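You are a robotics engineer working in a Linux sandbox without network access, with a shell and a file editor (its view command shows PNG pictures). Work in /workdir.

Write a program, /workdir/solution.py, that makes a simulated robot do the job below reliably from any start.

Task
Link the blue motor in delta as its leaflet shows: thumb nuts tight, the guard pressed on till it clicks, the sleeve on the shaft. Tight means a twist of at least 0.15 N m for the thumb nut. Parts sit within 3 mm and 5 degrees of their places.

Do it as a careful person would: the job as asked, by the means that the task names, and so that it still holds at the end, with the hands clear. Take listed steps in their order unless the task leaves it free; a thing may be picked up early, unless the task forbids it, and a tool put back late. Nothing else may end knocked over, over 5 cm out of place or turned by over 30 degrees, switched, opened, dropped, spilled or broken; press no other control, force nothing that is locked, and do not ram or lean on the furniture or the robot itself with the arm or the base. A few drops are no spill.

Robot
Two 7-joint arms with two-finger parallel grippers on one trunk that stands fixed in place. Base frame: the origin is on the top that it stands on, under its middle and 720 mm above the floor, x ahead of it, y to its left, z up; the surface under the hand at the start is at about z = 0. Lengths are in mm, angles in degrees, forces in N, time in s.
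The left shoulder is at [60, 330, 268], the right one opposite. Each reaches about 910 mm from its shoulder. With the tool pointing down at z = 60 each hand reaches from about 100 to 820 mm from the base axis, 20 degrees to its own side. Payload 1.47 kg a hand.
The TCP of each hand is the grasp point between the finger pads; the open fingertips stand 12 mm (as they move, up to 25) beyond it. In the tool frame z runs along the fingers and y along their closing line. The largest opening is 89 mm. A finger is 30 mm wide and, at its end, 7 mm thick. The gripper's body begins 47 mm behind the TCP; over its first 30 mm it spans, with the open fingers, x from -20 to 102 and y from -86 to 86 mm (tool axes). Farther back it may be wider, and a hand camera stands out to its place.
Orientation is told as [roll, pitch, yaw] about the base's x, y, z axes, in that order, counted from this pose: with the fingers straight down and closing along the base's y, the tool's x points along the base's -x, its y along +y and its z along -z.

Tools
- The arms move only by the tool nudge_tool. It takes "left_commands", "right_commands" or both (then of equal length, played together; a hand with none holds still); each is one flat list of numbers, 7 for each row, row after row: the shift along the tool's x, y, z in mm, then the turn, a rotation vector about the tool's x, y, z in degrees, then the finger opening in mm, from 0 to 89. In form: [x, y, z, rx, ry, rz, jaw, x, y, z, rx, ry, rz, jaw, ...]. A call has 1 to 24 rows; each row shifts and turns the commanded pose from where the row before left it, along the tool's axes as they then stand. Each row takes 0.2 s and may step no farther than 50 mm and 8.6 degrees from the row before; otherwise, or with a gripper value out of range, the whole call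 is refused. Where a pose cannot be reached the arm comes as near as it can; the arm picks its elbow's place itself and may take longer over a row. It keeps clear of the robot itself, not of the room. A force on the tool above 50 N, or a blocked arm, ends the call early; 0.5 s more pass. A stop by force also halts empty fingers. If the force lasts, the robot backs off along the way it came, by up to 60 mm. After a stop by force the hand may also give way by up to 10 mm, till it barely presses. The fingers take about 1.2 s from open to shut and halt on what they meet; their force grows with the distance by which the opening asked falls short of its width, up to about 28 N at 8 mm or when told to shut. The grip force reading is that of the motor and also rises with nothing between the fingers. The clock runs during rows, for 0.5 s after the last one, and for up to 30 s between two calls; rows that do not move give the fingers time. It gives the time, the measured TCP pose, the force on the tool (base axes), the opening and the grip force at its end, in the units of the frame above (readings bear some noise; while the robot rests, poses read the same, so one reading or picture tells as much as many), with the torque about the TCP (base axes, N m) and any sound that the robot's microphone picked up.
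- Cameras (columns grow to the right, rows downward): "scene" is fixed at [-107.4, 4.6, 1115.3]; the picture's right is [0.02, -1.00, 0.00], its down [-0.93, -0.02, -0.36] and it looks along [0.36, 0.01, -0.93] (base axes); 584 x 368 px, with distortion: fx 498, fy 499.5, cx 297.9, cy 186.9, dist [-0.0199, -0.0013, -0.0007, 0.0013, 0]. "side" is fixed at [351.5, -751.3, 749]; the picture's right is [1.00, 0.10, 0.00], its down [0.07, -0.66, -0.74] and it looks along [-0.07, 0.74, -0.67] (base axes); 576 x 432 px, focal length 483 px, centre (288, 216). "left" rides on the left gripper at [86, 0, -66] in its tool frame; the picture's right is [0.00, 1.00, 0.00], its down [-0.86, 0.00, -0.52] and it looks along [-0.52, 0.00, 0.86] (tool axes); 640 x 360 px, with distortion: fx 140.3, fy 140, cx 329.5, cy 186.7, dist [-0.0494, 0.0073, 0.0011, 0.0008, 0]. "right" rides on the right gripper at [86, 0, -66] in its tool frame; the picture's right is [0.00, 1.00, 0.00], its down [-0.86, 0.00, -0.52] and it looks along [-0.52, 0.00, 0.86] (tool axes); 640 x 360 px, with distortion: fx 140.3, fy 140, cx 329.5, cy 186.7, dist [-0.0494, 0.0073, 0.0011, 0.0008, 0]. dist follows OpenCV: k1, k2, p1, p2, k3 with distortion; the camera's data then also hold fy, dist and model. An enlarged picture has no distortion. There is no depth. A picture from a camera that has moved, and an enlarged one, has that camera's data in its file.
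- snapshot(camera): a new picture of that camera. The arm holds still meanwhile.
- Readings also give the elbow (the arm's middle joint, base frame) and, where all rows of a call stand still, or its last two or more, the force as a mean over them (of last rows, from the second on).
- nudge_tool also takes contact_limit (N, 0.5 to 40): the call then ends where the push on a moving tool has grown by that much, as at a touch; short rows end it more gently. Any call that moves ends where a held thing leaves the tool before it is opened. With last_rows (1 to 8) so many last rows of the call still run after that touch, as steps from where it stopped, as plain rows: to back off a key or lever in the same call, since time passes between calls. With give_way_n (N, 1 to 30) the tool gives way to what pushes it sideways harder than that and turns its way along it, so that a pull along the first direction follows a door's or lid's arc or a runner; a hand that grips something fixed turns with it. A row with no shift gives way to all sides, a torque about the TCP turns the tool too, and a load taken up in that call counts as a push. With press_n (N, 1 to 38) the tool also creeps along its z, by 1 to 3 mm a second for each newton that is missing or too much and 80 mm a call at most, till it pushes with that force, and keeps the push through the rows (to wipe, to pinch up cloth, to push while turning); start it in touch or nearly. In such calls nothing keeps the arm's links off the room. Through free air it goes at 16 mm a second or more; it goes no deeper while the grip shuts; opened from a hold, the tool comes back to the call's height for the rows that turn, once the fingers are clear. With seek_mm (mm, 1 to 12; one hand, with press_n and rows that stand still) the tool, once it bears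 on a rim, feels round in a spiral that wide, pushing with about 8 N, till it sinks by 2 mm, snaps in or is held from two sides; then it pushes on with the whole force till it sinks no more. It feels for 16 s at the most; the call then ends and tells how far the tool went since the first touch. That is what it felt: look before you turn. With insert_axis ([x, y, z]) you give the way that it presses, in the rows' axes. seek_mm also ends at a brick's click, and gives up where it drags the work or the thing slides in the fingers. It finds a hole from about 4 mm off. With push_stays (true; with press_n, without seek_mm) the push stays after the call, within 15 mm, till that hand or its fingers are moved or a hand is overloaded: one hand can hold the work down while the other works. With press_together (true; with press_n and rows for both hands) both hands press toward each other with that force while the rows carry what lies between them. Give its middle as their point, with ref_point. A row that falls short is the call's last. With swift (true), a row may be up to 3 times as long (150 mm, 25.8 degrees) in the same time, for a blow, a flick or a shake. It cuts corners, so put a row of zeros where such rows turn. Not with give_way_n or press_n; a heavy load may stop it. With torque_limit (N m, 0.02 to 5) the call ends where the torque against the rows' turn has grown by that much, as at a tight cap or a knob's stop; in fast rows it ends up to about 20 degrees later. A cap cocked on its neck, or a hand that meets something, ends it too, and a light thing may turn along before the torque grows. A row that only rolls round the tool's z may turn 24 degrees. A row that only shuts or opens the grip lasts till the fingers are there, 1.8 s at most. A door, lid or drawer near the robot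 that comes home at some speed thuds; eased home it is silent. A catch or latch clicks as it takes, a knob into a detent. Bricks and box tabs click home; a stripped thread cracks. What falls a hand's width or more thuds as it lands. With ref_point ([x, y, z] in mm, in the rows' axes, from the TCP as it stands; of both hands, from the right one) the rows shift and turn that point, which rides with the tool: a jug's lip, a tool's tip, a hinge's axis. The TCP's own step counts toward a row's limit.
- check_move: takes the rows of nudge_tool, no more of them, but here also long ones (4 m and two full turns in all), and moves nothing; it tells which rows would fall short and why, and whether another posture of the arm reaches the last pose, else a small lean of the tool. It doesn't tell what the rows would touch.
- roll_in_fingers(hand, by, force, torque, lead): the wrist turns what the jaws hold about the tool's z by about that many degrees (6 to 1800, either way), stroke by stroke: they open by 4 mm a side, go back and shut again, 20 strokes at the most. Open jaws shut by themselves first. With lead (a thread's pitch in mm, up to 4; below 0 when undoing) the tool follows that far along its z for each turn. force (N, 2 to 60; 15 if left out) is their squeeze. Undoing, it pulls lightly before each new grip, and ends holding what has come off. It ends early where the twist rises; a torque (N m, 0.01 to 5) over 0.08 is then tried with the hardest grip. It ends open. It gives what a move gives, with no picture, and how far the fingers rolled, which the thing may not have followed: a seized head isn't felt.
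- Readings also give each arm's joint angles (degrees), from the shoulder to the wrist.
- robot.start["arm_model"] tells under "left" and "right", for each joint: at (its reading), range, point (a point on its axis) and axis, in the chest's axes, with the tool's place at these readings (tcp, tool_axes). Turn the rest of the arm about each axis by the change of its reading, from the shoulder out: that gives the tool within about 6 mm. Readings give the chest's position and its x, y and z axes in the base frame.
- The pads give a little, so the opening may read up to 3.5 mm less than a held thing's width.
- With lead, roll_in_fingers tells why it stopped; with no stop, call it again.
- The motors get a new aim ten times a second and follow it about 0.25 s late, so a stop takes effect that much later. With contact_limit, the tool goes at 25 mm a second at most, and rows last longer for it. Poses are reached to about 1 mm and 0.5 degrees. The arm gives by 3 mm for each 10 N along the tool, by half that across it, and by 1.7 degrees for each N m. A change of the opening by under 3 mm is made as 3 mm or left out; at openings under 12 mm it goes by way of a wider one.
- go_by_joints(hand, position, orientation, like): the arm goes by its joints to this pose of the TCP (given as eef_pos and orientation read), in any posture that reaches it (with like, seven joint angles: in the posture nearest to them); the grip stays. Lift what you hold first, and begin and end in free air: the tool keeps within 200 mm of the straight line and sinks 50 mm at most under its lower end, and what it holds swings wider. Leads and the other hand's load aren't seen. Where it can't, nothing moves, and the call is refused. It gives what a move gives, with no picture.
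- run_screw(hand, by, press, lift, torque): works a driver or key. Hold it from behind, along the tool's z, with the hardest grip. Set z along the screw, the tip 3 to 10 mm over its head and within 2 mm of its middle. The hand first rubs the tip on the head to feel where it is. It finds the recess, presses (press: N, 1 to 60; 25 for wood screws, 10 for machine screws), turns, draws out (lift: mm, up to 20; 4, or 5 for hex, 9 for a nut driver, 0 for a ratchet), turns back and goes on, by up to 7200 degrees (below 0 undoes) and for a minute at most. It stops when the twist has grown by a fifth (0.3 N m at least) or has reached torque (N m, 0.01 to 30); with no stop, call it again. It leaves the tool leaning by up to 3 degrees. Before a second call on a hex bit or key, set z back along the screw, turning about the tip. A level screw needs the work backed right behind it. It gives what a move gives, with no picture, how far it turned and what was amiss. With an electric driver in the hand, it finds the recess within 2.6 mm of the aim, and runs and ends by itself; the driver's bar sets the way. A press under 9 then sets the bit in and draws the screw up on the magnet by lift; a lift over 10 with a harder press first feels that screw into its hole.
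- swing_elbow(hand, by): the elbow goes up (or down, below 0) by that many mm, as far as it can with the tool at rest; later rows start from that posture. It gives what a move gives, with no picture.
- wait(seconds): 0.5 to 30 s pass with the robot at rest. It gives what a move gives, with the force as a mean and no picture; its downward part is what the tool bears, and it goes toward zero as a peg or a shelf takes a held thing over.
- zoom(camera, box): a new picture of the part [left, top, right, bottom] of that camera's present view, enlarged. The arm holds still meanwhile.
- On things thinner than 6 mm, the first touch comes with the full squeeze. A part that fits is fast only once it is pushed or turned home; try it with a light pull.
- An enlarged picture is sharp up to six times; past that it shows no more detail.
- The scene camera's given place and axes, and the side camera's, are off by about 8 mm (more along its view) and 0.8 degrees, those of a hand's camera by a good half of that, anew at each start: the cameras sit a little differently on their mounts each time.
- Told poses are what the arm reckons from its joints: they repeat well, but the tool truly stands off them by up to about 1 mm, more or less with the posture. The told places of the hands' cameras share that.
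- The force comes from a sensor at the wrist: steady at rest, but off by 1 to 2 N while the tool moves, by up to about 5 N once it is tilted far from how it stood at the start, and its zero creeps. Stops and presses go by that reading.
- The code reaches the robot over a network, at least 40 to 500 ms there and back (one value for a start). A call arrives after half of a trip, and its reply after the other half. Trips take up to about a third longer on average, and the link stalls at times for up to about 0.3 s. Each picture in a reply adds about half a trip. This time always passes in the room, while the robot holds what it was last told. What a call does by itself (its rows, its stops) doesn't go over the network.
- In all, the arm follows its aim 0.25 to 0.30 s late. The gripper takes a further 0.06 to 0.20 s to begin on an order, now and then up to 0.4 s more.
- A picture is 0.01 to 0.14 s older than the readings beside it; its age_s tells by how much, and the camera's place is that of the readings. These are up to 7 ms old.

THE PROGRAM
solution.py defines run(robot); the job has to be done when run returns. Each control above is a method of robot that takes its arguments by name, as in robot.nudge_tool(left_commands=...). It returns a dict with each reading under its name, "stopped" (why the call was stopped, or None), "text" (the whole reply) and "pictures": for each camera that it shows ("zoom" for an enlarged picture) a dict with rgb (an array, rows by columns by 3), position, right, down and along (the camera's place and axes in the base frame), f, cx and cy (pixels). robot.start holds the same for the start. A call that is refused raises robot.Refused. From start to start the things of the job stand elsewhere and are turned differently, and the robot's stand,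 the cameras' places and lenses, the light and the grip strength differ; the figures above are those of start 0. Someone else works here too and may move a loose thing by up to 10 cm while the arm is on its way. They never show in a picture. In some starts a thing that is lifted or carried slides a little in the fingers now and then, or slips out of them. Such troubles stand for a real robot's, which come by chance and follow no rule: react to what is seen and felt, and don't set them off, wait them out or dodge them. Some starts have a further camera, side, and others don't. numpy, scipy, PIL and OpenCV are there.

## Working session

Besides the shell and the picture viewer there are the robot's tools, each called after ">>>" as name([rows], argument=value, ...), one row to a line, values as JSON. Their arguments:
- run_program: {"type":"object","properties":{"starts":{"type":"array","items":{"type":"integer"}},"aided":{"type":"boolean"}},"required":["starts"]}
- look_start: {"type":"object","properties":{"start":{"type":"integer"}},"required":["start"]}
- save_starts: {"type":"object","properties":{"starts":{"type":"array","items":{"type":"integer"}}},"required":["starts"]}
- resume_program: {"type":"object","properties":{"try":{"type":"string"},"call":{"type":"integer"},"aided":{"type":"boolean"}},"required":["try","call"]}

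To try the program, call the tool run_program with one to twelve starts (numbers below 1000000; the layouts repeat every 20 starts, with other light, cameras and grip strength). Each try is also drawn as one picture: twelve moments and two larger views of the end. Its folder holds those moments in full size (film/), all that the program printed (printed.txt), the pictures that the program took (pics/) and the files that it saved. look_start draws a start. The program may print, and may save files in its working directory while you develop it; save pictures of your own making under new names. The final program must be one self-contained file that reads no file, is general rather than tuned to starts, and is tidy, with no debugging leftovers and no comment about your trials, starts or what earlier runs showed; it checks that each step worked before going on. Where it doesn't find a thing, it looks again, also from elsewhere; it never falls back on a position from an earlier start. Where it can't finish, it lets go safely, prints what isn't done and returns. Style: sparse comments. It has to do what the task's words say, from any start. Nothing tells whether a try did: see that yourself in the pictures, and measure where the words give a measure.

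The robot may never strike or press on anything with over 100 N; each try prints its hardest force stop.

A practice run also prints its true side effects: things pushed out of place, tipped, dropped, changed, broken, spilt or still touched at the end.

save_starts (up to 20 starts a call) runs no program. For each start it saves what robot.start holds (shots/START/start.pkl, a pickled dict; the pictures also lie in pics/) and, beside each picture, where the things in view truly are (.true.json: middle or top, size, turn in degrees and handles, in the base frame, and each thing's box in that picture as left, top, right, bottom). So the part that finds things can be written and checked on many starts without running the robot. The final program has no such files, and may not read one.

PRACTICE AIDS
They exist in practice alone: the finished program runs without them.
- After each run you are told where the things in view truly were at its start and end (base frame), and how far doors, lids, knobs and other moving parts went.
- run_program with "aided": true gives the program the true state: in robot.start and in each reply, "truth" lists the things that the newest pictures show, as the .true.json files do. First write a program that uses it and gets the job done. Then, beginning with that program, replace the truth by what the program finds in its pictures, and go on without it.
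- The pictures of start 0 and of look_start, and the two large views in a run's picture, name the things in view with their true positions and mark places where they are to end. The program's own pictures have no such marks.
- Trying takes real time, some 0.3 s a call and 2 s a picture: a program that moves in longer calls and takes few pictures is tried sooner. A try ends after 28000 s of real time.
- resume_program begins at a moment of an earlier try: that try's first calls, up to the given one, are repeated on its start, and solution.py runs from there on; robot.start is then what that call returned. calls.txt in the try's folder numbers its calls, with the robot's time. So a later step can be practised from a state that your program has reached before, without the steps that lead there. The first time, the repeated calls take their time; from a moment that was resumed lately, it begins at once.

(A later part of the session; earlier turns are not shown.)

View /workdir/runs/015_start0/film.png

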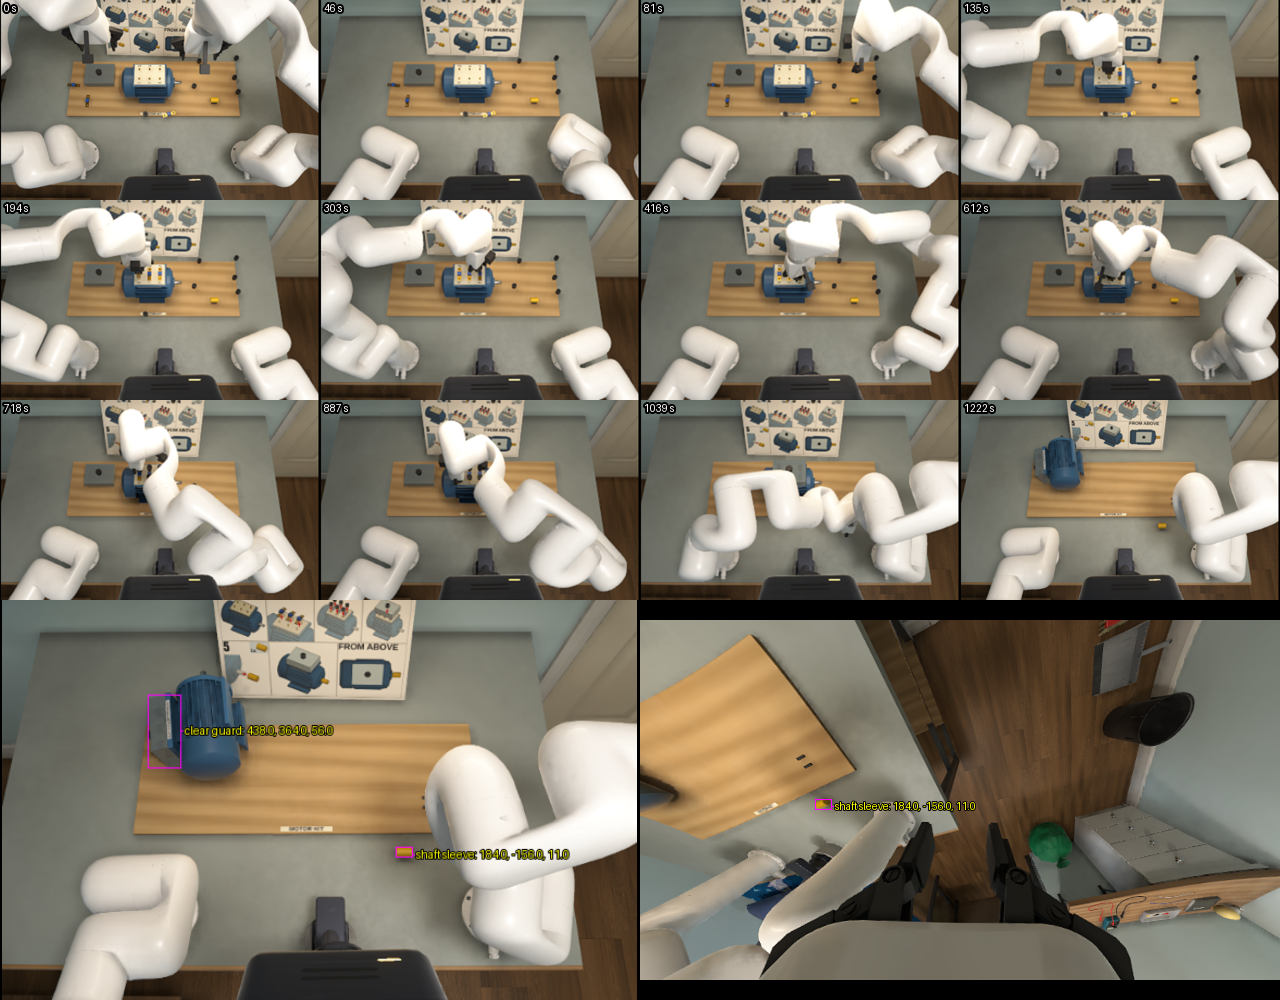

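```bash
cd /workdir; for s in 0 1 5 19; do echo == $s; grep -E "WARN|=====|END|REFUSED" runs/015_start$s/log.txt | cut -c1-170; done
```

```text
== 0
attempt ======== link 1 t=68.0 real=108 cpu=31
attempt ======== link 2 t=116.5 real=153 cpu=34
attempt ======== link 3 t=145.4 real=199 cpu=36
attempt ======== link 3 t=177.4 real=232 cpu=39
attempt ======== thumb nut 1 t=207.2 real=273 cpu=41
attempt ======== thumb nut 2 t=325.8 real=457 cpu=43
attempt ======== thumb nut 3 t=453.8 real=650 cpu=46
attempt ======== thumb nut 4 t=563.1 real=821 cpu=49
attempt ======== thumb nut 5 t=673.7 real=979 cpu=51
attempt ======== thumb nut 6 t=790.7 real=1140 cpu=55
attempt ======== guard t=903.1 real=1309 cpu=58
attempt ======== shaft sleeve t=941.7 real=1356 cpu=60
attempt ======== shaft sleeve t=964.2 real=1381 cpu=62
attempt ======== shaft sleeve t=983.1 real=1401 cpu=64
attempt ======== shaft sleeve t=1002.9 real=1425 cpu=66
attempt ======== shaft sleeve t=1022.6 real=1448 cpu=68
attempt ======== shaft sleeve t=1041.9 real=1470 cpu=70
attempt ======== shaft sleeve t=1061.6 real=1494 cpu=71
attempt ======== shaft sleeve t=1081.2 real=1517 cpu=73
attempt ======== shaft sleeve t=1100.8 real=1540 cpu=75
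attempt ======== shaft sleeve t=1120.4 real=1566 cpu=77
attempt ======== shaft sleeve t=1139.8 real=1588 cpu=79
attempt ======== shaft sleeve t=1158.6 real=1609 cpu=80
attempt ======== shaft sleeve t=1177.7 real=1632 cpu=82
attempt ======== shaft sleeve t=1197.0 real=1656 cpu=84
unwind WARN
END real=1686 cpu=86
== 1
attempt ======== link 1 t=62.2 real=98 cpu=26
attempt ======== link 2 t=101.4 real=133 cpu=28
attempt ======== link 3 t=124.1 real=160 cpu=30
attempt ======== thumb nut 1 t=177.9 real=255 cpu=33
pick -> WARN
attempt ======== thumb nut 1 t=190.4 real=265 cpu=34
attempt ======== thumb nut 2 t=323.7 real=499 cpu=37
attempt ======== thumb nut 3 t=439.6 real=690 cpu=40
attempt ======== thumb nut 4 t=555.6 real=871 cpu=42
attempt ======== thumb nut 5 t=669.8 real=1028 cpu=44
attempt ======== thumb nut 6 t=787.0 real=1188 cpu=47
recheck -> WARN gone
attempt ======== thumb nut 6 t=795.6 real=1220 cpu=62
attempt ======== guard t=923.8 real=1382 cpu=64
attempt ======== shaft sleeve t=962.3 real=1427 cpu=66
attempt ======== shaft sleeve t=990.5 real=1460 cpu=68
attempt ======== shaft sleeve t=1009.4 real=1482 cpu=70
insert -> WARN off [  1.6  -32.82  -2.37] load [0. 0. 0.]
attempt ======== shaft sleeve t=1047.8 real=1548 cpu=72
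attempt ======== shaft sleeve t=1072.3 real=1580 cpu=74
insert -> WARN off [  0.06 -34.31  -2.76] load [0. 0. 0.]
attempt ======== shaft sleeve t=1109.2 real=1641 cpu=76
look_for_dropped WARN
attempt ======== shaft sleeve t=1137.8 real=1698 cpu=96
attempt ======== shaft sleeve t=1137.8 real=1698 cpu=96
attempt ======== shaft sleeve t=1137.8 real=1699 cpu=97
attempt ======== shaft sleeve t=1137.8 real=1699 cpu=97
attempt ======== shaft sleeve t=1137.8 real=1699 cpu=97
END real=2195 cpu=325
== 5
attempt ======== link 1 t=65.3 real=104 cpu=30
attempt ======== link 2 t=114.3 real=151 cpu=32
attempt ======== link 3 t=138.8 real=179 cpu=33
attempt ======== thumb nut 1 t=167.9 real=216 cpu=35
attempt ======== thumb nut 2 t=291.8 real=412 cpu=38
attempt ======== thumb nut 3 t=408.7 real=590 cpu=40
attempt ======== thumb nut 4 t=524.5 real=761 cpu=44
attempt ======== thumb nut 5 t=641.6 real=918 cpu=48
attempt ======== thumb nut 6 t=768.2 real=1083 cpu=53
attempt ======== guard t=882.9 real=1245 cpu=56
attempt ======== shaft sleeve t=929.1 real=1300 cpu=59
attempt ======== shaft sleeve t=935.8 real=1343 cpu=61
attempt ======== shaft sleeve t=935.8 real=1392 cpu=64
attempt ======== shaft sleeve t=935.8 real=1441 cpu=67
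attempt ======== shaft sleeve t=935.8 real=1490 cpu=70
END real=2004 cpu=305
== 19
attempt ======== link 1 t=64.8 real=91 cpu=23
attempt ======== link 2 t=111.1 real=133 cpu=25
attempt ======== link 3 t=140.2 real=172 cpu=27
END real=231 cpu=32
```

```bash
cd /workdir && awk '/======== shaft sleeve/{c++} c>=1 && c<=3' runs/015_start0/log.txt | cut -c1-260; ls runs/015_start0/film
```

```text
attempt ======== shaft sleeve t=941.7 real=1356 cpu=60
  #644 t=945.5 l n=12 [293.6, -218.3, 100.6] [0.1, -0.3, 89.9] F [0.6, 0.5, -0.5] Tz 0.0 o 32.4 q7 -32.3  
examine -> #645 sleeve [ 296.  -211.8   20.3] tilt 90 x-106 merit 0.91
recheck -> True
  #647 t=947.1 l n=1 [294.9, -217.4, 101.2] [0.0, -0.3, 88.5] F [0.2, -0.1, -0.4] Tz -0.01 o 32.4 q7 -33.7  
pick left sleeve hold 0 [ 295.8 -218.5   41.8] z[-0.  0. -1.] x-91.7
  #648 t=949.6 l n=5 [295.6, -218.1, 54.9] [0.0, 0.1, 88.4] F [-0.2, 0.0, -0.1] Tz -0.01 o 32.4 q7 -34.8 {'contact_limit': 6} 
  #649 t=951.2 l n=5 [295.4, -218.0, 41.2] [0.1, 0.1, 88.5] F [0.4, 0.2, -0.3] Tz -0.01 o 32.4 q7 -35.0 {'contact_limit': 6} 
  #650 t=952.6 l n=1 [295.7, -218.2, 41.7] [0.0, 0.1, 88.5] F [1.0, 0.3, 0.6] Tz 0.0 o 21.8 q7 -35.0  
  #651 t=954.1 l n=4 [295.4, -218.4, 102.0] [0.1, -0.3, 87.9] F [0.6, 0.0, -0.9] Tz -0.01 o 21.8 q7 -34.4  
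sight_held [-22.6  -0.   20.9] z[1. 0. 0.] x0.0
sight_held -> #652 True [-22.2  -0.7  19.9] z[1.   0.01 0.01] x7.9 0.9
pick -> True
line_up -> False
put_down 
  #654 t=957.0 l n=3 [184.5, -159.3, 91.2] [-0.1, 0.6, 90.1] F [0.3, -0.1, 0.1] Tz -0.02 o 21.8 q7 -20.8  
  #655 t=959.6 l n=6 [184.4, -160.0, 41.3] [0.0, 0.5, 90.1] F [0.1, 0.1, -0.5] Tz -0.01 o 21.8 q7 -24.1 {'contact_limit': 6} 
  #656 t=961.7 l n=6 [184.5, -160.8, 31.8] [0.0, 0.5, 90.1] F [-0.1, -0.3, 0.3] Tz -0.01 o 21.8 q7 -24.6 {'contact_limit': 4} {'stopped': 'stopped in row 6 (left hand): the force on the tool changed by as much as was asked; the commanded pose now li'}
  #657 t=963.0 l n=1 [184.5, -160.7, 31.7] [0.0, 0.5, 90.1] F [0.0, -0.1, -0.2] Tz -0.01 o 32.0 q7 -24.6  
  #658 t=964.2 l n=3 [184.2, -159.5, 90.6] [0.0, 0.9, 90.0] F [0.1, -0.1, -0.3] Tz -0.01 o 32.0 q7 -21.3  
put_down -> [ 185.1 -138.7   10.9] z[-0.01 -1.   -0.  ] x-90.4
attempt -> False
attempt ======== shaft sleeve t=964.2 real=1381 cpu=62
  #660 t=965.2 l n=1 [184.5, -161.1, 92.3] [0.0, 0.1, 89.5] F [0.0, -0.2, -0.3] Tz -0.01 o 32.0 q7 -21.6  
examine -> #661 sleeve [ 182.9 -154.6   10.9] tilt 90 x-104 merit 0.92
recheck -> True
  #663 t=966.8 l n=1 [182.4, -161.0, 92.3] [0.0, 0.2, 88.9] F [0.1, 0.0, -0.2] Tz -0.01 o 32.0 q7 -21.8  
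pick left sleeve hold 0 [ 182.8 -161.2   32.4] z[ 0. -0. -1.] x-90.9
  #664 t=969.3 l n=5 [182.8, -161.1, 45.8] [0.1, 0.1, 89.0] F [0.0, -0.3, 0.0] Tz -0.01 o 32.0 q7 -23.7 {'contact_limit': 6} 
  #665 t=971.0 l n=5 [182.8, -161.1, 32.3] [0.1, 0.2, 89.0] F [0.3, -0.1, -0.2] Tz -0.01 o 32.0 q7 -24.3 {'contact_limit': 6} 
  #666 t=972.4 l n=1 [182.6, -161.1, 32.2] [0.1, 0.2, 89.0] F [0.1, -0.2, -0.3] Tz -0.01 o 21.4 q7 -24.3  
  #667 t=973.8 l n=4 [182.1, -161.2, 92.5] [0.0, -0.2, 89.0] F [0.1, -0.2, -0.1] Tz -0.02 o 21.4 q7 -21.8  
sight_held [-22.9   0.   21.3] z[ 1. -0.  0.] x0.0
sight_held -> #668 True [-22.7  -0.9  21.2] z[1.   0.   0.02] x-0.6 0.86
pick -> True
line_up -> False
put_down 
  #670 t=976.2 l n=1 [184.6, -161.2, 92.4] [0.0, 0.9, 90.0] F [0.1, -0.2, -0.5] Tz -0.01 o 21.4 q7 -21.4  
  #671 t=978.8 l n=5 [184.1, -160.8, 42.3] [0.0, 0.9, 89.9] F [0.1, -0.1, -0.1] Tz 0.0 o 21.4 q7 -23.7 {'contact_limit': 6} 
  #672 t=980.6 l n=6 [183.7, -160.9, 32.6] [0.0, 0.8, 89.9] F [0.2, -0.1, -0.3] Tz -0.02 o 21.4 q7 -24.1 {'contact_limit': 4} 
  #673 t=981.7 l n=1 [184.5, -161.0, 32.5] [0.0, 0.8, 89.9] F [0.2, -0.1, -0.2] Tz -0.01 o 31.6 q7 -24.2  
  #674 t=983.1 l n=4 [183.9, -160.6, 92.3] [0.0, 0.9, 89.9] F [-0.1, 0.1, -0.7] Tz -0.01 o 31.6 q7 -20.7  
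put_down -> [ 185.  -138.7   10.9] z[-0. -1. -0.] x-89.8
attempt -> False
attempt ======== shaft sleeve t=983.1 real=1401 cpu=64
  #676 t=984.1 l n=1 [185.5, -161.5, 92.3] [0.0, 0.1, 89.9] F [0.1, -0.1, -0.1] Tz -0.02 o 31.6 q7 -20.8  
examine -> #677 sleeve [ 184.5 -155.2   10.9] tilt 90 x-91 merit 0.92
recheck -> True
  #679 t=985.7 l n=1 [184.6, -161.6, 92.4] [0.0, 0.1, 89.0] F [0.1, 0.0, -0.2] Tz -0.01 o 31.6 q7 -22.5  
pick left sleeve hold 0 [ 184.4 -161.8   32.4] z[-0.  0. -1.] x-91.0
  #680 t=988.2 l n=5 [185.0, -161.9, 46.7] [0.0, 0.1, 88.9] F [0.1, -0.1, 0.0] Tz -0.01 o 31.6 q7 -24.5 {'contact_limit': 6} 
  #681 t=989.9 l n=5 [184.6, -161.9, 31.8] [0.0, 0.1, 88.9] F [0.0, -0.2, 0.0] Tz -0.02 o 31.6 q7 -25.1 {'contact_limit': 6} 
  #682 t=991.3 l n=1 [184.6, -162.0, 31.9] [0.0, 0.1, 88.9] F [-0.2, -0.1, 0.0] Tz -0.01 o 21.4 q7 -25.1  
  #683 t=992.7 l n=4 [184.6, -161.3, 92.6] [0.0, -0.2, 88.9] F [0.3, 0.0, -0.4] Tz -0.02 o 21.4 q7 -21.6  
sight_held [-23.1   0.   20.9] z[ 1. -0.  0.] x0.0
sight_held -> #684 True [-22.9  -0.9  20.7] z[1.   0.   0.01] x0.7 0.86
pick -> True
  #685 check left hand would fall short: row 1, 2, 3 (row 1: the arm would meet the other arm; short by 109.0 mm and 0.0 degrees; another posture of the arm reaches the last pose)
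  #686 check left hand would fall short: row 1, 2, 3, 4 (row 1: the arm would meet the other arm; short by 164.0 mm and 0.0 degrees; another posture of the arm reaches the last pose)
  #687 check left hand would fall short: row 1, 2, 3, 4 (row 1: the arm would meet the other arm; short by 109.0 mm and 0.0 degrees; another posture of the arm reaches the last pose)
  #688 check left hand would fall short: row 1, 2, 3, 4 (row 1: the arm would meet the other arm; short by 164.0 mm and 0.0 degrees; another posture of the arm reaches the last pose)
  #689 check left hand would fall short: row 1, 2, 3 (row 1: the arm would meet the other arm; short by 109.0 mm and 0.0 degrees; another posture of the arm reaches the last pose)
  #690 check left hand would fall short: row 1, 2, 3, 4 (row 1: the arm would meet the other arm; short by 164.0 mm and 0.0 degrees; another posture of the arm reaches the last pose)
line_up -> False
put_down 
  #692 t=995.8 l n=1 [184.6, -161.4, 92.6] [0.0, 0.3, 90.0] F [0.1, -0.3, -0.1] Tz -0.01 o 21.4 q7 -20.8  
  #693 t=998.4 l n=6 [183.7, -161.7, 41.3] [0.0, 0.3, 89.9] F [0.0, -0.2, -0.3] Tz -0.01 o 21.4 q7 -23.9 {'contact_limit': 6} 
  #694 t=1000.3 l n=6 [184.2, -162.0, 31.8] [0.0, 0.3, 89.9] F [0.3, -0.4, 0.6] Tz -0.01 o 21.4 q7 -24.4 {'contact_limit': 4} 
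  #695 t=1001.5 l n=1 [184.4, -162.2, 31.0] [0.0, 0.3, 89.9] F [-0.1, -0.2, -0.2] Tz -0.01 o 32.0 q7 -24.4  
  #696 t=1002.9 l n=4 [183.7, -161.4, 91.7] [-0.1, 0.3, 89.9] F [0.0, -0.2, -0.2] Tz -0.01 o 32.0 q7 -20.9  
put_down -> [ 185.  -138.7   10.9] z[-0. -1. -0.] x-90.2
attempt -> False
00_0s.png
01_46s.png
02_81s.png
03_135s.png
04_194s.png
05_303s.png
06_416s.png
07_612s.png
08_718s.png
09_887s.png
10_1039s.png
11_1222s.png
```

```bash
cd /workdir && awk '/======== link 3/{c++} c>=1' runs/015_start19/log.txt | cut -c1-300 | head -70
```

```text
attempt ======== link 3 t=140.2 real=172 cpu=27
  #114 t=146.1 r n=18 [152.0, -599.8, 289.5] [0.0, -0.3, 160.0] F [0.0, -0.2, 0.2] Tz 0.02 o 44.8 q7 -5.5  
  #115 check left hand would fall short: row 7, 8 (row 7: the arm would meet the other arm; short by 115.0 mm and 0.0 degrees; another posture of the arm reaches the last pose)
  #116 check left hand would fall short: row 7, 8 (row 7: the arm would meet the other arm; short by 115.0 mm and 0.0 degrees; another posture of the arm reaches the last pose)
  #117 check left hand would fall short: row 6, 7, 8 (row 6: the arm would meet the other arm; short by 50.0 mm and 2.0 degrees; another posture of the arm reaches the last pose)
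  #118 check left hand would fall short: row 7, 8 (row 7: the arm would meet the other arm; short by 159.0 mm and 0.0 degrees; another posture of the arm reaches the last pose)
  #120 t=153.0 l n=24 [188.0, -125.9, 230.4] [0.4, 11.1, 46.1] F [0.6, 0.2, -0.2] Tz 0.0 o 25.2 q7 -60.5  
  #121 t=155.6 l n=4 [188.7, -168.1, 103.0] [-0.1, 11.7, 44.2] F [0.1, 0.1, 0.2] Tz 0.0 o 25.2 q7 -95.6  
  #122 t=156.6 l n=1 [188.9, -168.1, 97.0] [-0.1, 11.7, 44.2] F [-0.3, 0.5, 0.2] Tz 0.02 o 25.2 q7 -96.2 {'contact_limit': 8} 
examine -> #123 link [ 183.9 -175.7   14.1] tilt 0 x43 merit 0.95
recheck -> True
  #125 t=160.4 l n=4 [184.3, -175.9, 96.7] [0.1, 0.4, 43.4] F [-0.1, 0.4, 0.3] Tz 0.01 o 25.2 q7 -85.7  
pick left link hold 0 [ 183.9 -175.7   36.2] z[ 0. -0. -1.] x-136.8
  #126 t=163.0 l n=5 [183.9, -175.8, 49.9] [-0.3, 0.0, 43.0] F [0.1, 0.3, 0.0] Tz 0.01 o 25.2 q7 -89.0 {'contact_limit': 6} 
  #127 t=164.7 l n=5 [183.5, -176.2, 36.8] [-0.3, 0.1, 43.0] F [-0.1, 0.4, -0.3] Tz 0.01 o 25.2 q7 -89.7 {'contact_limit': 6} 
  #128 t=166.2 l n=1 [183.8, -175.8, 36.9] [-0.3, 0.0, 43.0] F [-0.2, 0.4, 0.0] Tz 0.01 o 15.2 q7 -89.7  
  #129 t=167.8 l n=4 [183.8, -175.4, 95.9] [0.3, 0.1, 43.4] F [-0.1, 0.1, -0.1] Tz 0.01 o 15.2 q7 -85.9  
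sight_held [-0.7  0.  28.1] z[ 0. -0. -1.] x180.0
sight_held -> #130 True [-0.9  0.1 28.5] z[ 0.02 -0.   -1.  ] x-178.5 0.71
pick -> True
  #131 check left hand would fall short: row 1, 2 (row 1: the arm would meet the other arm; short by 83.0 mm and 0.0 degrees; another posture of the arm reaches the last pose)
  #132 check left hand would fall short: row 1, 2 (row 1: the arm would meet the other arm; short by 138.0 mm and 0.0 degrees; another posture of the arm reaches the last pose)
  #133 check left hand would fall short: row 1, 2 (row 1: the arm would meet the other arm; short by 83.0 mm and 0.0 degrees; another posture of the arm reaches the last pose)
  #134 check left hand would fall short: row 1, 2, 3 (row 1: the arm would meet the other arm; short by 138.0 mm and 0.0 degrees; another posture of the arm reaches the last pose)
line_up -> False
put_down 
  #135 check left hand would fall short: row 1, 2 (row 1: the arm would meet the other arm; short by 83.0 mm and 0.0 degrees; another posture of the arm reaches the last pose)
  #136 check left hand would fall short: row 1, 2 (row 1: the arm would meet the other arm; short by 138.0 mm and 0.0 degrees; another posture of the arm reaches the last pose)
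  #137 check left hand would fall short: row 1, 2 (row 1: the arm would meet the other arm; short by 83.0 mm and 0.0 degrees; another posture of the arm reaches the last pose)
  #138 check left hand would fall short: row 1, 2 (row 1: the arm would meet the other arm; short by 138.0 mm and 0.0 degrees; another posture of the arm reaches the last pose)
  #139 check left hand would fall short: row 1, 2 (row 1: the arm would meet the other arm; short by 83.0 mm and 0.0 degrees; another posture of the arm reaches the last pose)
  #140 check left hand would fall short: row 1, 2 (row 1: the arm would meet the other arm; short by 138.0 mm and 0.0 degrees; another posture of the arm reaches the last pose)
  #141 check left hand would fall short: row 1, 2 (row 1: the arm would meet the other arm; short by 83.0 mm and 0.0 degrees; another posture of the arm reaches the last pose)
  #142 check left hand would fall short: row 1, 2 (row 1: the arm would meet the other arm; short by 138.0 mm and 0.0 degrees; another posture of the arm reaches the last pose)
  #143 check left hand would fall short: row 1, 2 (row 1: the arm would meet the other arm; short by 83.0 mm and 0.0 degrees; another posture of the arm reaches the last pose)
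  #144 check left hand would fall short: row 1, 2 (row 1: the arm would meet the other arm; short by 138.0 mm and 0.0 degrees; another posture of the arm reaches the last pose)
  #145 check left hand would fall short: row 1, 2 (row 1: the arm would meet the other arm; short by 83.0 mm and 0.0 degrees; another posture of the arm reaches the last pose)
  #146 check left hand would fall short: row 1, 2 (row 1: the arm would meet the other arm; short by 138.0 mm and 0.0 degrees; another posture of the arm reaches the last pose)
  #147 check left hand would fall short: row 1, 2 (row 1: the arm would meet the other arm; short by 83.0 mm and 0.0 degrees; another posture of the arm reaches the last pose)
  #148 check left hand would fall short: row 1, 2 (row 1: the arm would meet the other arm; short by 138.0 mm and 0.0 degrees; another posture of the arm reaches the last pose)
  #149 check left hand would fall short: row 1, 2 (row 1: the arm would meet the other arm; short by 83.0 mm and 0.0 degrees; another posture of the arm reaches the last pose)
  #150 check left hand would fall short: row 1, 2 (row 1: the arm would meet the other arm; short by 138.0 mm and 0.0 degrees; another posture of the arm reaches the last pose)
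  #151 check left hand would fall short: row 1, 2 (row 1: the arm would meet the other arm; short by 83.0 mm and 0.0 degrees; another posture of the arm reaches the last pose)
  #152 check left hand would fall short: row 1, 2 (row 1: the arm would meet the other arm; short by 138.0 mm and 0.0 degrees; another posture of the arm reaches the last pose)
  #153 check left hand would fall short: row 1, 2 (row 1: the arm would meet the other arm; short by 83.0 mm and 0.0 degrees; another posture of the arm reaches the last pose)
  #154 check left hand would fall short: row 1, 2 (row 1: the arm would meet the other arm; short by 138.0 mm and 0.0 degrees; another posture of the arm reaches the last pose)
  #155 check left hand would fall short: row 1, 2 (row 1: the arm would meet the other arm; short by 83.0 mm and 0.0 degrees; another posture of the arm reaches the last pose)
  #156 check left hand would fall short: row 1, 2 (row 1: the arm would meet the other arm; short by 138.0 mm and 0.0 degrees; another posture of the arm reaches the last pose)
  #157 check left hand would fall short: row 1, 2 (row 1: the arm would meet the other arm; short by 83.0 mm and 0.0 degrees; another posture of the arm reaches the last pose)
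  #158 check left hand would fall short: row 1, 2 (row 1: the arm would meet the other arm; short by 138.0 mm and 0.0 degrees; another posture of the arm reaches the last pose)
put_down 
  #159 check left hand would fall short: row 1, 2 (row 1: the arm would meet the other arm; short by 83.0 mm and 0.0 degrees; another posture of the arm reaches the last pose)
  #160 check left hand would fall short: row 1, 2 (row 1: the arm would meet the other arm; short by 138.0 mm and 0.0 degrees; another posture of the arm reaches the last pose)
  #161 check left hand would fall short: row 1, 2 (row 1: the arm would meet the other arm; short by 83.0 mm and 0.0 degrees; another posture of the arm reaches the last pose)
  #162 check left hand would fall short: row 1, 2 (row 1: the arm would meet the other arm; short by 138.0 mm and 0.0 degrees; another posture of the arm reaches the last pose)
  #163 check left hand would fall short: row 1, 2 (row 1: the arm would meet the other arm; short by 83.0 mm and 0.0 degrees; another posture of the arm reaches the last pose)
  #164 check left hand would fall short: row 1, 2 (row 1: the arm would meet the other arm; short by 138.0 mm and 0.0 degrees; another posture of the arm reaches the last pose)
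  #165 check left hand would fall short: row 1, 2 (row 1: the arm would meet the other arm; short by 83.0 mm and 0.0 degrees; another posture of the arm reaches the last pose)
  #166 check left hand would fall short: row 1, 2 (row 1: the arm would meet the other arm; short by 138.0 mm and 0.0 degrees; another posture of the arm reaches the last pose)
  #167 check left hand would fall short: row 1, 2 (row 1: the arm would meet the other arm; short by 83.0 mm and 0.0 degrees; another posture of the arm reaches the last pose)
  #168 check left hand would fall short: row 1, 2 (row 1: the arm would meet the other arm; short by 138.0 mm and 0.0 degrees; another posture of the arm reaches the last pose)
  #169 check left hand would fall short: row 1, 2 (row 1: the arm would meet the other arm; short by 83.0 mm and 0.0 degrees; another posture of the arm reaches the last pose)
  #170 check left hand would fall short: row 1, 2 (row 1: the arm would meet the other arm; short by 138.0 mm and 0.0 degrees; another posture of the arm reaches the last pose)
  #171 check left hand would fall short: row 1, 2 (row 1: the arm would meet the other arm; short by 83.0 mm and 0.0 degrees; another posture of the arm reaches the last pose)
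  #172 check left hand would fall short: row 1, 2 (row 1: the arm would meet the other arm; short by 138.0 mm and 0.0 degrees; another posture of the arm reaches the last pose)
  #173 check left hand would fall short: row 1, 2 (row 1: the arm would meet the other arm; short by 83.0 mm and 0.0 degrees; another posture of the arm reaches the last pose)
  #174 check left hand would fall short: row 1, 2 (row 1: the arm would meet the other arm; short by 138.0 mm and 0.0 degrees; another posture of the arm reaches the last pose)
  #175 check left hand would fall short: row 1, 2 (row 1: the arm would meet the other arm; short by 83.0 mm and 0.0 degrees; another posture of the arm reaches the last pose)
  #176 check left hand would fall short: row 1, 2 (row 1: the arm would meet the other arm; short by 138.0 mm and 0.0 degrees; another posture of the arm reaches the last pose)
  #177 check left hand would fall short: row 1, 2 (row 1: the arm would meet the other arm; short by 83.0 mm and 0.0 degrees; another posture of the arm reaches the last pose)
```

```bash
cd /workdir && tail -42 runs/015_start0/log.txt | cut -c1-260; grep -n "line_up -> False" -B12 runs/015_start0/log.txt | grep sight_held | head -3; tail -5 runs/015_start0/calls.txt; cat runs/015_start0/printed.txt
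```

```text
put_down 
  #894 t=1189.8 l n=1 [184.6, -160.8, 92.6] [0.1, 1.0, 90.0] F [0.0, -0.3, -0.2] Tz 0.0 o 21.4 q7 -21.0  
  #895 t=1192.6 l n=6 [184.1, -161.7, 42.4] [0.1, 1.0, 90.0] F [0.2, -0.1, -0.1] Tz 0.0 o 21.4 q7 -24.2 {'contact_limit': 6} 
  #896 t=1194.7 l n=6 [184.2, -161.8, 32.5] [0.1, 1.0, 90.0] F [0.2, 0.0, 0.3] Tz 0.0 o 21.4 q7 -24.6 {'contact_limit': 4} {'stopped': 'stopped in row 6 (left hand): the force on the tool changed by as much as was asked; the commanded pose now li'}
  #897 t=1195.7 l n=1 [184.2, -161.7, 32.4] [0.1, 1.0, 90.0] F [0.3, 0.1, -0.2] Tz 0.0 o 31.6 q7 -24.6  
  #898 t=1197.0 l n=3 [183.6, -161.4, 92.5] [0.0, 1.0, 90.0] F [0.7, -0.4, -0.1] Tz 0.0 o 31.6 q7 -21.1  
put_down -> [ 185.  -138.7   10.9] z[-0. -1. -0.] x-90.3
attempt -> False
attempt ======== shaft sleeve t=1197.0 real=1656 cpu=84
  #900 t=1198.0 l n=1 [184.8, -161.6, 92.3] [0.1, -0.1, 90.0] F [0.2, -0.3, -0.1] Tz 0.0 o 32.0 q7 -20.9  
examine -> #901 sleeve [ 184.6 -155.4   10.9] tilt 90 x-98 merit 0.94
recheck -> True
  #903 t=1199.5 l n=1 [184.6, -161.7, 92.3] [0.1, 0.0, 88.5] F [0.2, -0.2, -0.2] Tz 0.0 o 32.0 q7 -22.3  
pick left sleeve hold 0 [ 184.4 -162.    32.4] z[-0.  0. -1.] x-91.7
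  #904 t=1202.0 l n=5 [184.8, -162.0, 46.4] [0.1, -0.1, 88.5] F [0.1, -0.2, 0.2] Tz 0.0 o 31.6 q7 -24.1 {'contact_limit': 6} 
  #905 t=1204.0 l n=5 [184.7, -162.2, 32.5] [-0.2, -0.1, 88.3] F [0.6, -0.3, 0.1] Tz -0.01 o 32.0 q7 -24.5 {'contact_limit': 6} 
  #906 t=1205.2 l n=1 [184.9, -162.5, 32.8] [-0.2, -0.1, 88.3] F [0.5, -0.3, 0.3] Tz 0.0 o 21.4 q7 -24.5  
  #907 t=1206.6 l n=4 [183.8, -161.3, 92.3] [-0.2, -0.1, 88.3] F [0.2, -0.1, -0.2] Tz 0.0 o 21.4 q7 -22.2  
sight_held [-23.1  -0.   21.6] z[ 1.  0. -0.] x-180.0
sight_held -> #908 True [-23.1  -0.9  21.4] z[ 1.   -0.    0.01] x-1.0 0.88
pick -> True
  #909 check left hand would fall short: row 1, 2, 3 (row 1: the arm would meet the other arm; short by 109.0 mm and 0.0 degrees; another posture of the arm reaches the last pose)
  #910 check left hand would fall short: row 1, 2, 3, 4 (row 1: the arm would meet the other arm; short by 164.0 mm and 0.0 degrees; another posture of the arm reaches the last pose)
  #911 check left hand would fall short: row 1, 2, 3, 4 (row 1: the arm would meet the other arm; short by 109.0 mm and 0.0 degrees; another posture of the arm reaches the last pose)
  #912 check left hand would fall short: row 1, 2, 3, 4 (row 1: the arm would meet the other arm; short by 164.0 mm and 0.0 degrees; another posture of the arm reaches the last pose)
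  #913 check left hand would fall short: row 1, 2, 3 (row 1: the arm would meet the other arm; short by 109.0 mm and 0.0 degrees; another posture of the arm reaches the last pose)
  #914 check left hand would fall short: row 1, 2, 3, 4 (row 1: the arm would meet the other arm; short by 164.0 mm and 0.0 degrees; another posture of the arm reaches the last pose)
line_up -> False
put_down 
  #916 t=1209.4 l n=1 [183.9, -161.6, 92.2] [-0.2, 0.4, 89.8] F [0.1, -0.4, -0.1] Tz 0.0 o 21.4 q7 -20.9  
  #917 t=1212.0 l n=5 [184.0, -161.5, 42.6] [-0.2, 0.4, 89.8] F [0.1, -0.2, -0.2] Tz 0.01 o 21.4 q7 -23.0 {'contact_limit': 6} 
  #918 t=1213.8 l n=6 [184.1, -161.8, 32.6] [-0.2, 0.4, 89.8] F [0.1, 0.0, 1.9] Tz 0.0 o 21.4 q7 -23.4 {'contact_limit': 4} 
  #919 t=1215.1 l n=1 [184.2, -161.8, 31.7] [0.3, 0.4, 89.8] F [0.1, -0.1, 0.1] Tz -0.01 o 31.6 q7 -24.0  
  #920 t=1216.5 l n=4 [184.1, -161.6, 92.8] [0.3, 0.6, 90.3] F [0.3, 0.0, 0.2] Tz -0.01 o 32.0 q7 -21.2  
put_down -> [ 185.  -138.7   10.9] z[ 0. -1. -0.] x-89.9
attempt -> False
  #921 check left hand would fall short: row 1, 2, 3, 4, 5 (row 1: the arm would meet the other arm; short by 163.0 mm and 0.0 degrees; another posture of the arm reaches the last pose)
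  #922 t=1217.5 l n=4 [183.8, -161.5, 116.8] [0.3, 0.6, 90.2] F [0.2, -0.3, 0.0] Tz 0.0 o 31.6 q7 -20.0  
unwind WARN
  #923 t=1220.0 l n=0 [329.7, 400.3, 299.6] [0.2, -0.1, -165.0] F [0.2, -0.2, -0.3] Tz 0.0 o 31.6 q7 16.8 {'hand': 'left', 'position': [330.0, 400.0, 300.0], 'orientation': [0, 0, -165.0], 'like': [-15, -30, 0, 100, 0, 90, 0]} 
  #925 t=1222.1 l n=6 [149.5, 599.5, 290.9] [-0.3, 0.1, -160.1] F [0.5, -0.1, 0.0] Tz -0.01 o 32.0 q7 -10.1  
END real=1686 cpu=86
149-sight_held [-3.8 -0.  28.2] z[-0.  0. -1.] x90.0
150-sight_held -> #131 True [-4.5 -0.9 28.5] z[ 0.04 -0.   -1.  ] x90.7 0.91
719-sight_held [-22.6  -0.   20.9] z[1. 0. 0.] x0.0
921 1216.6 s check_move
922 1217.5 s nudge_tool
923 1220.0 s go_by_joints
924 1220.1 s check_move
925 1222.1 s nudge_tool
Stopped: the shaft sleeve could not be fitted
Not done: shaft sleeve
```

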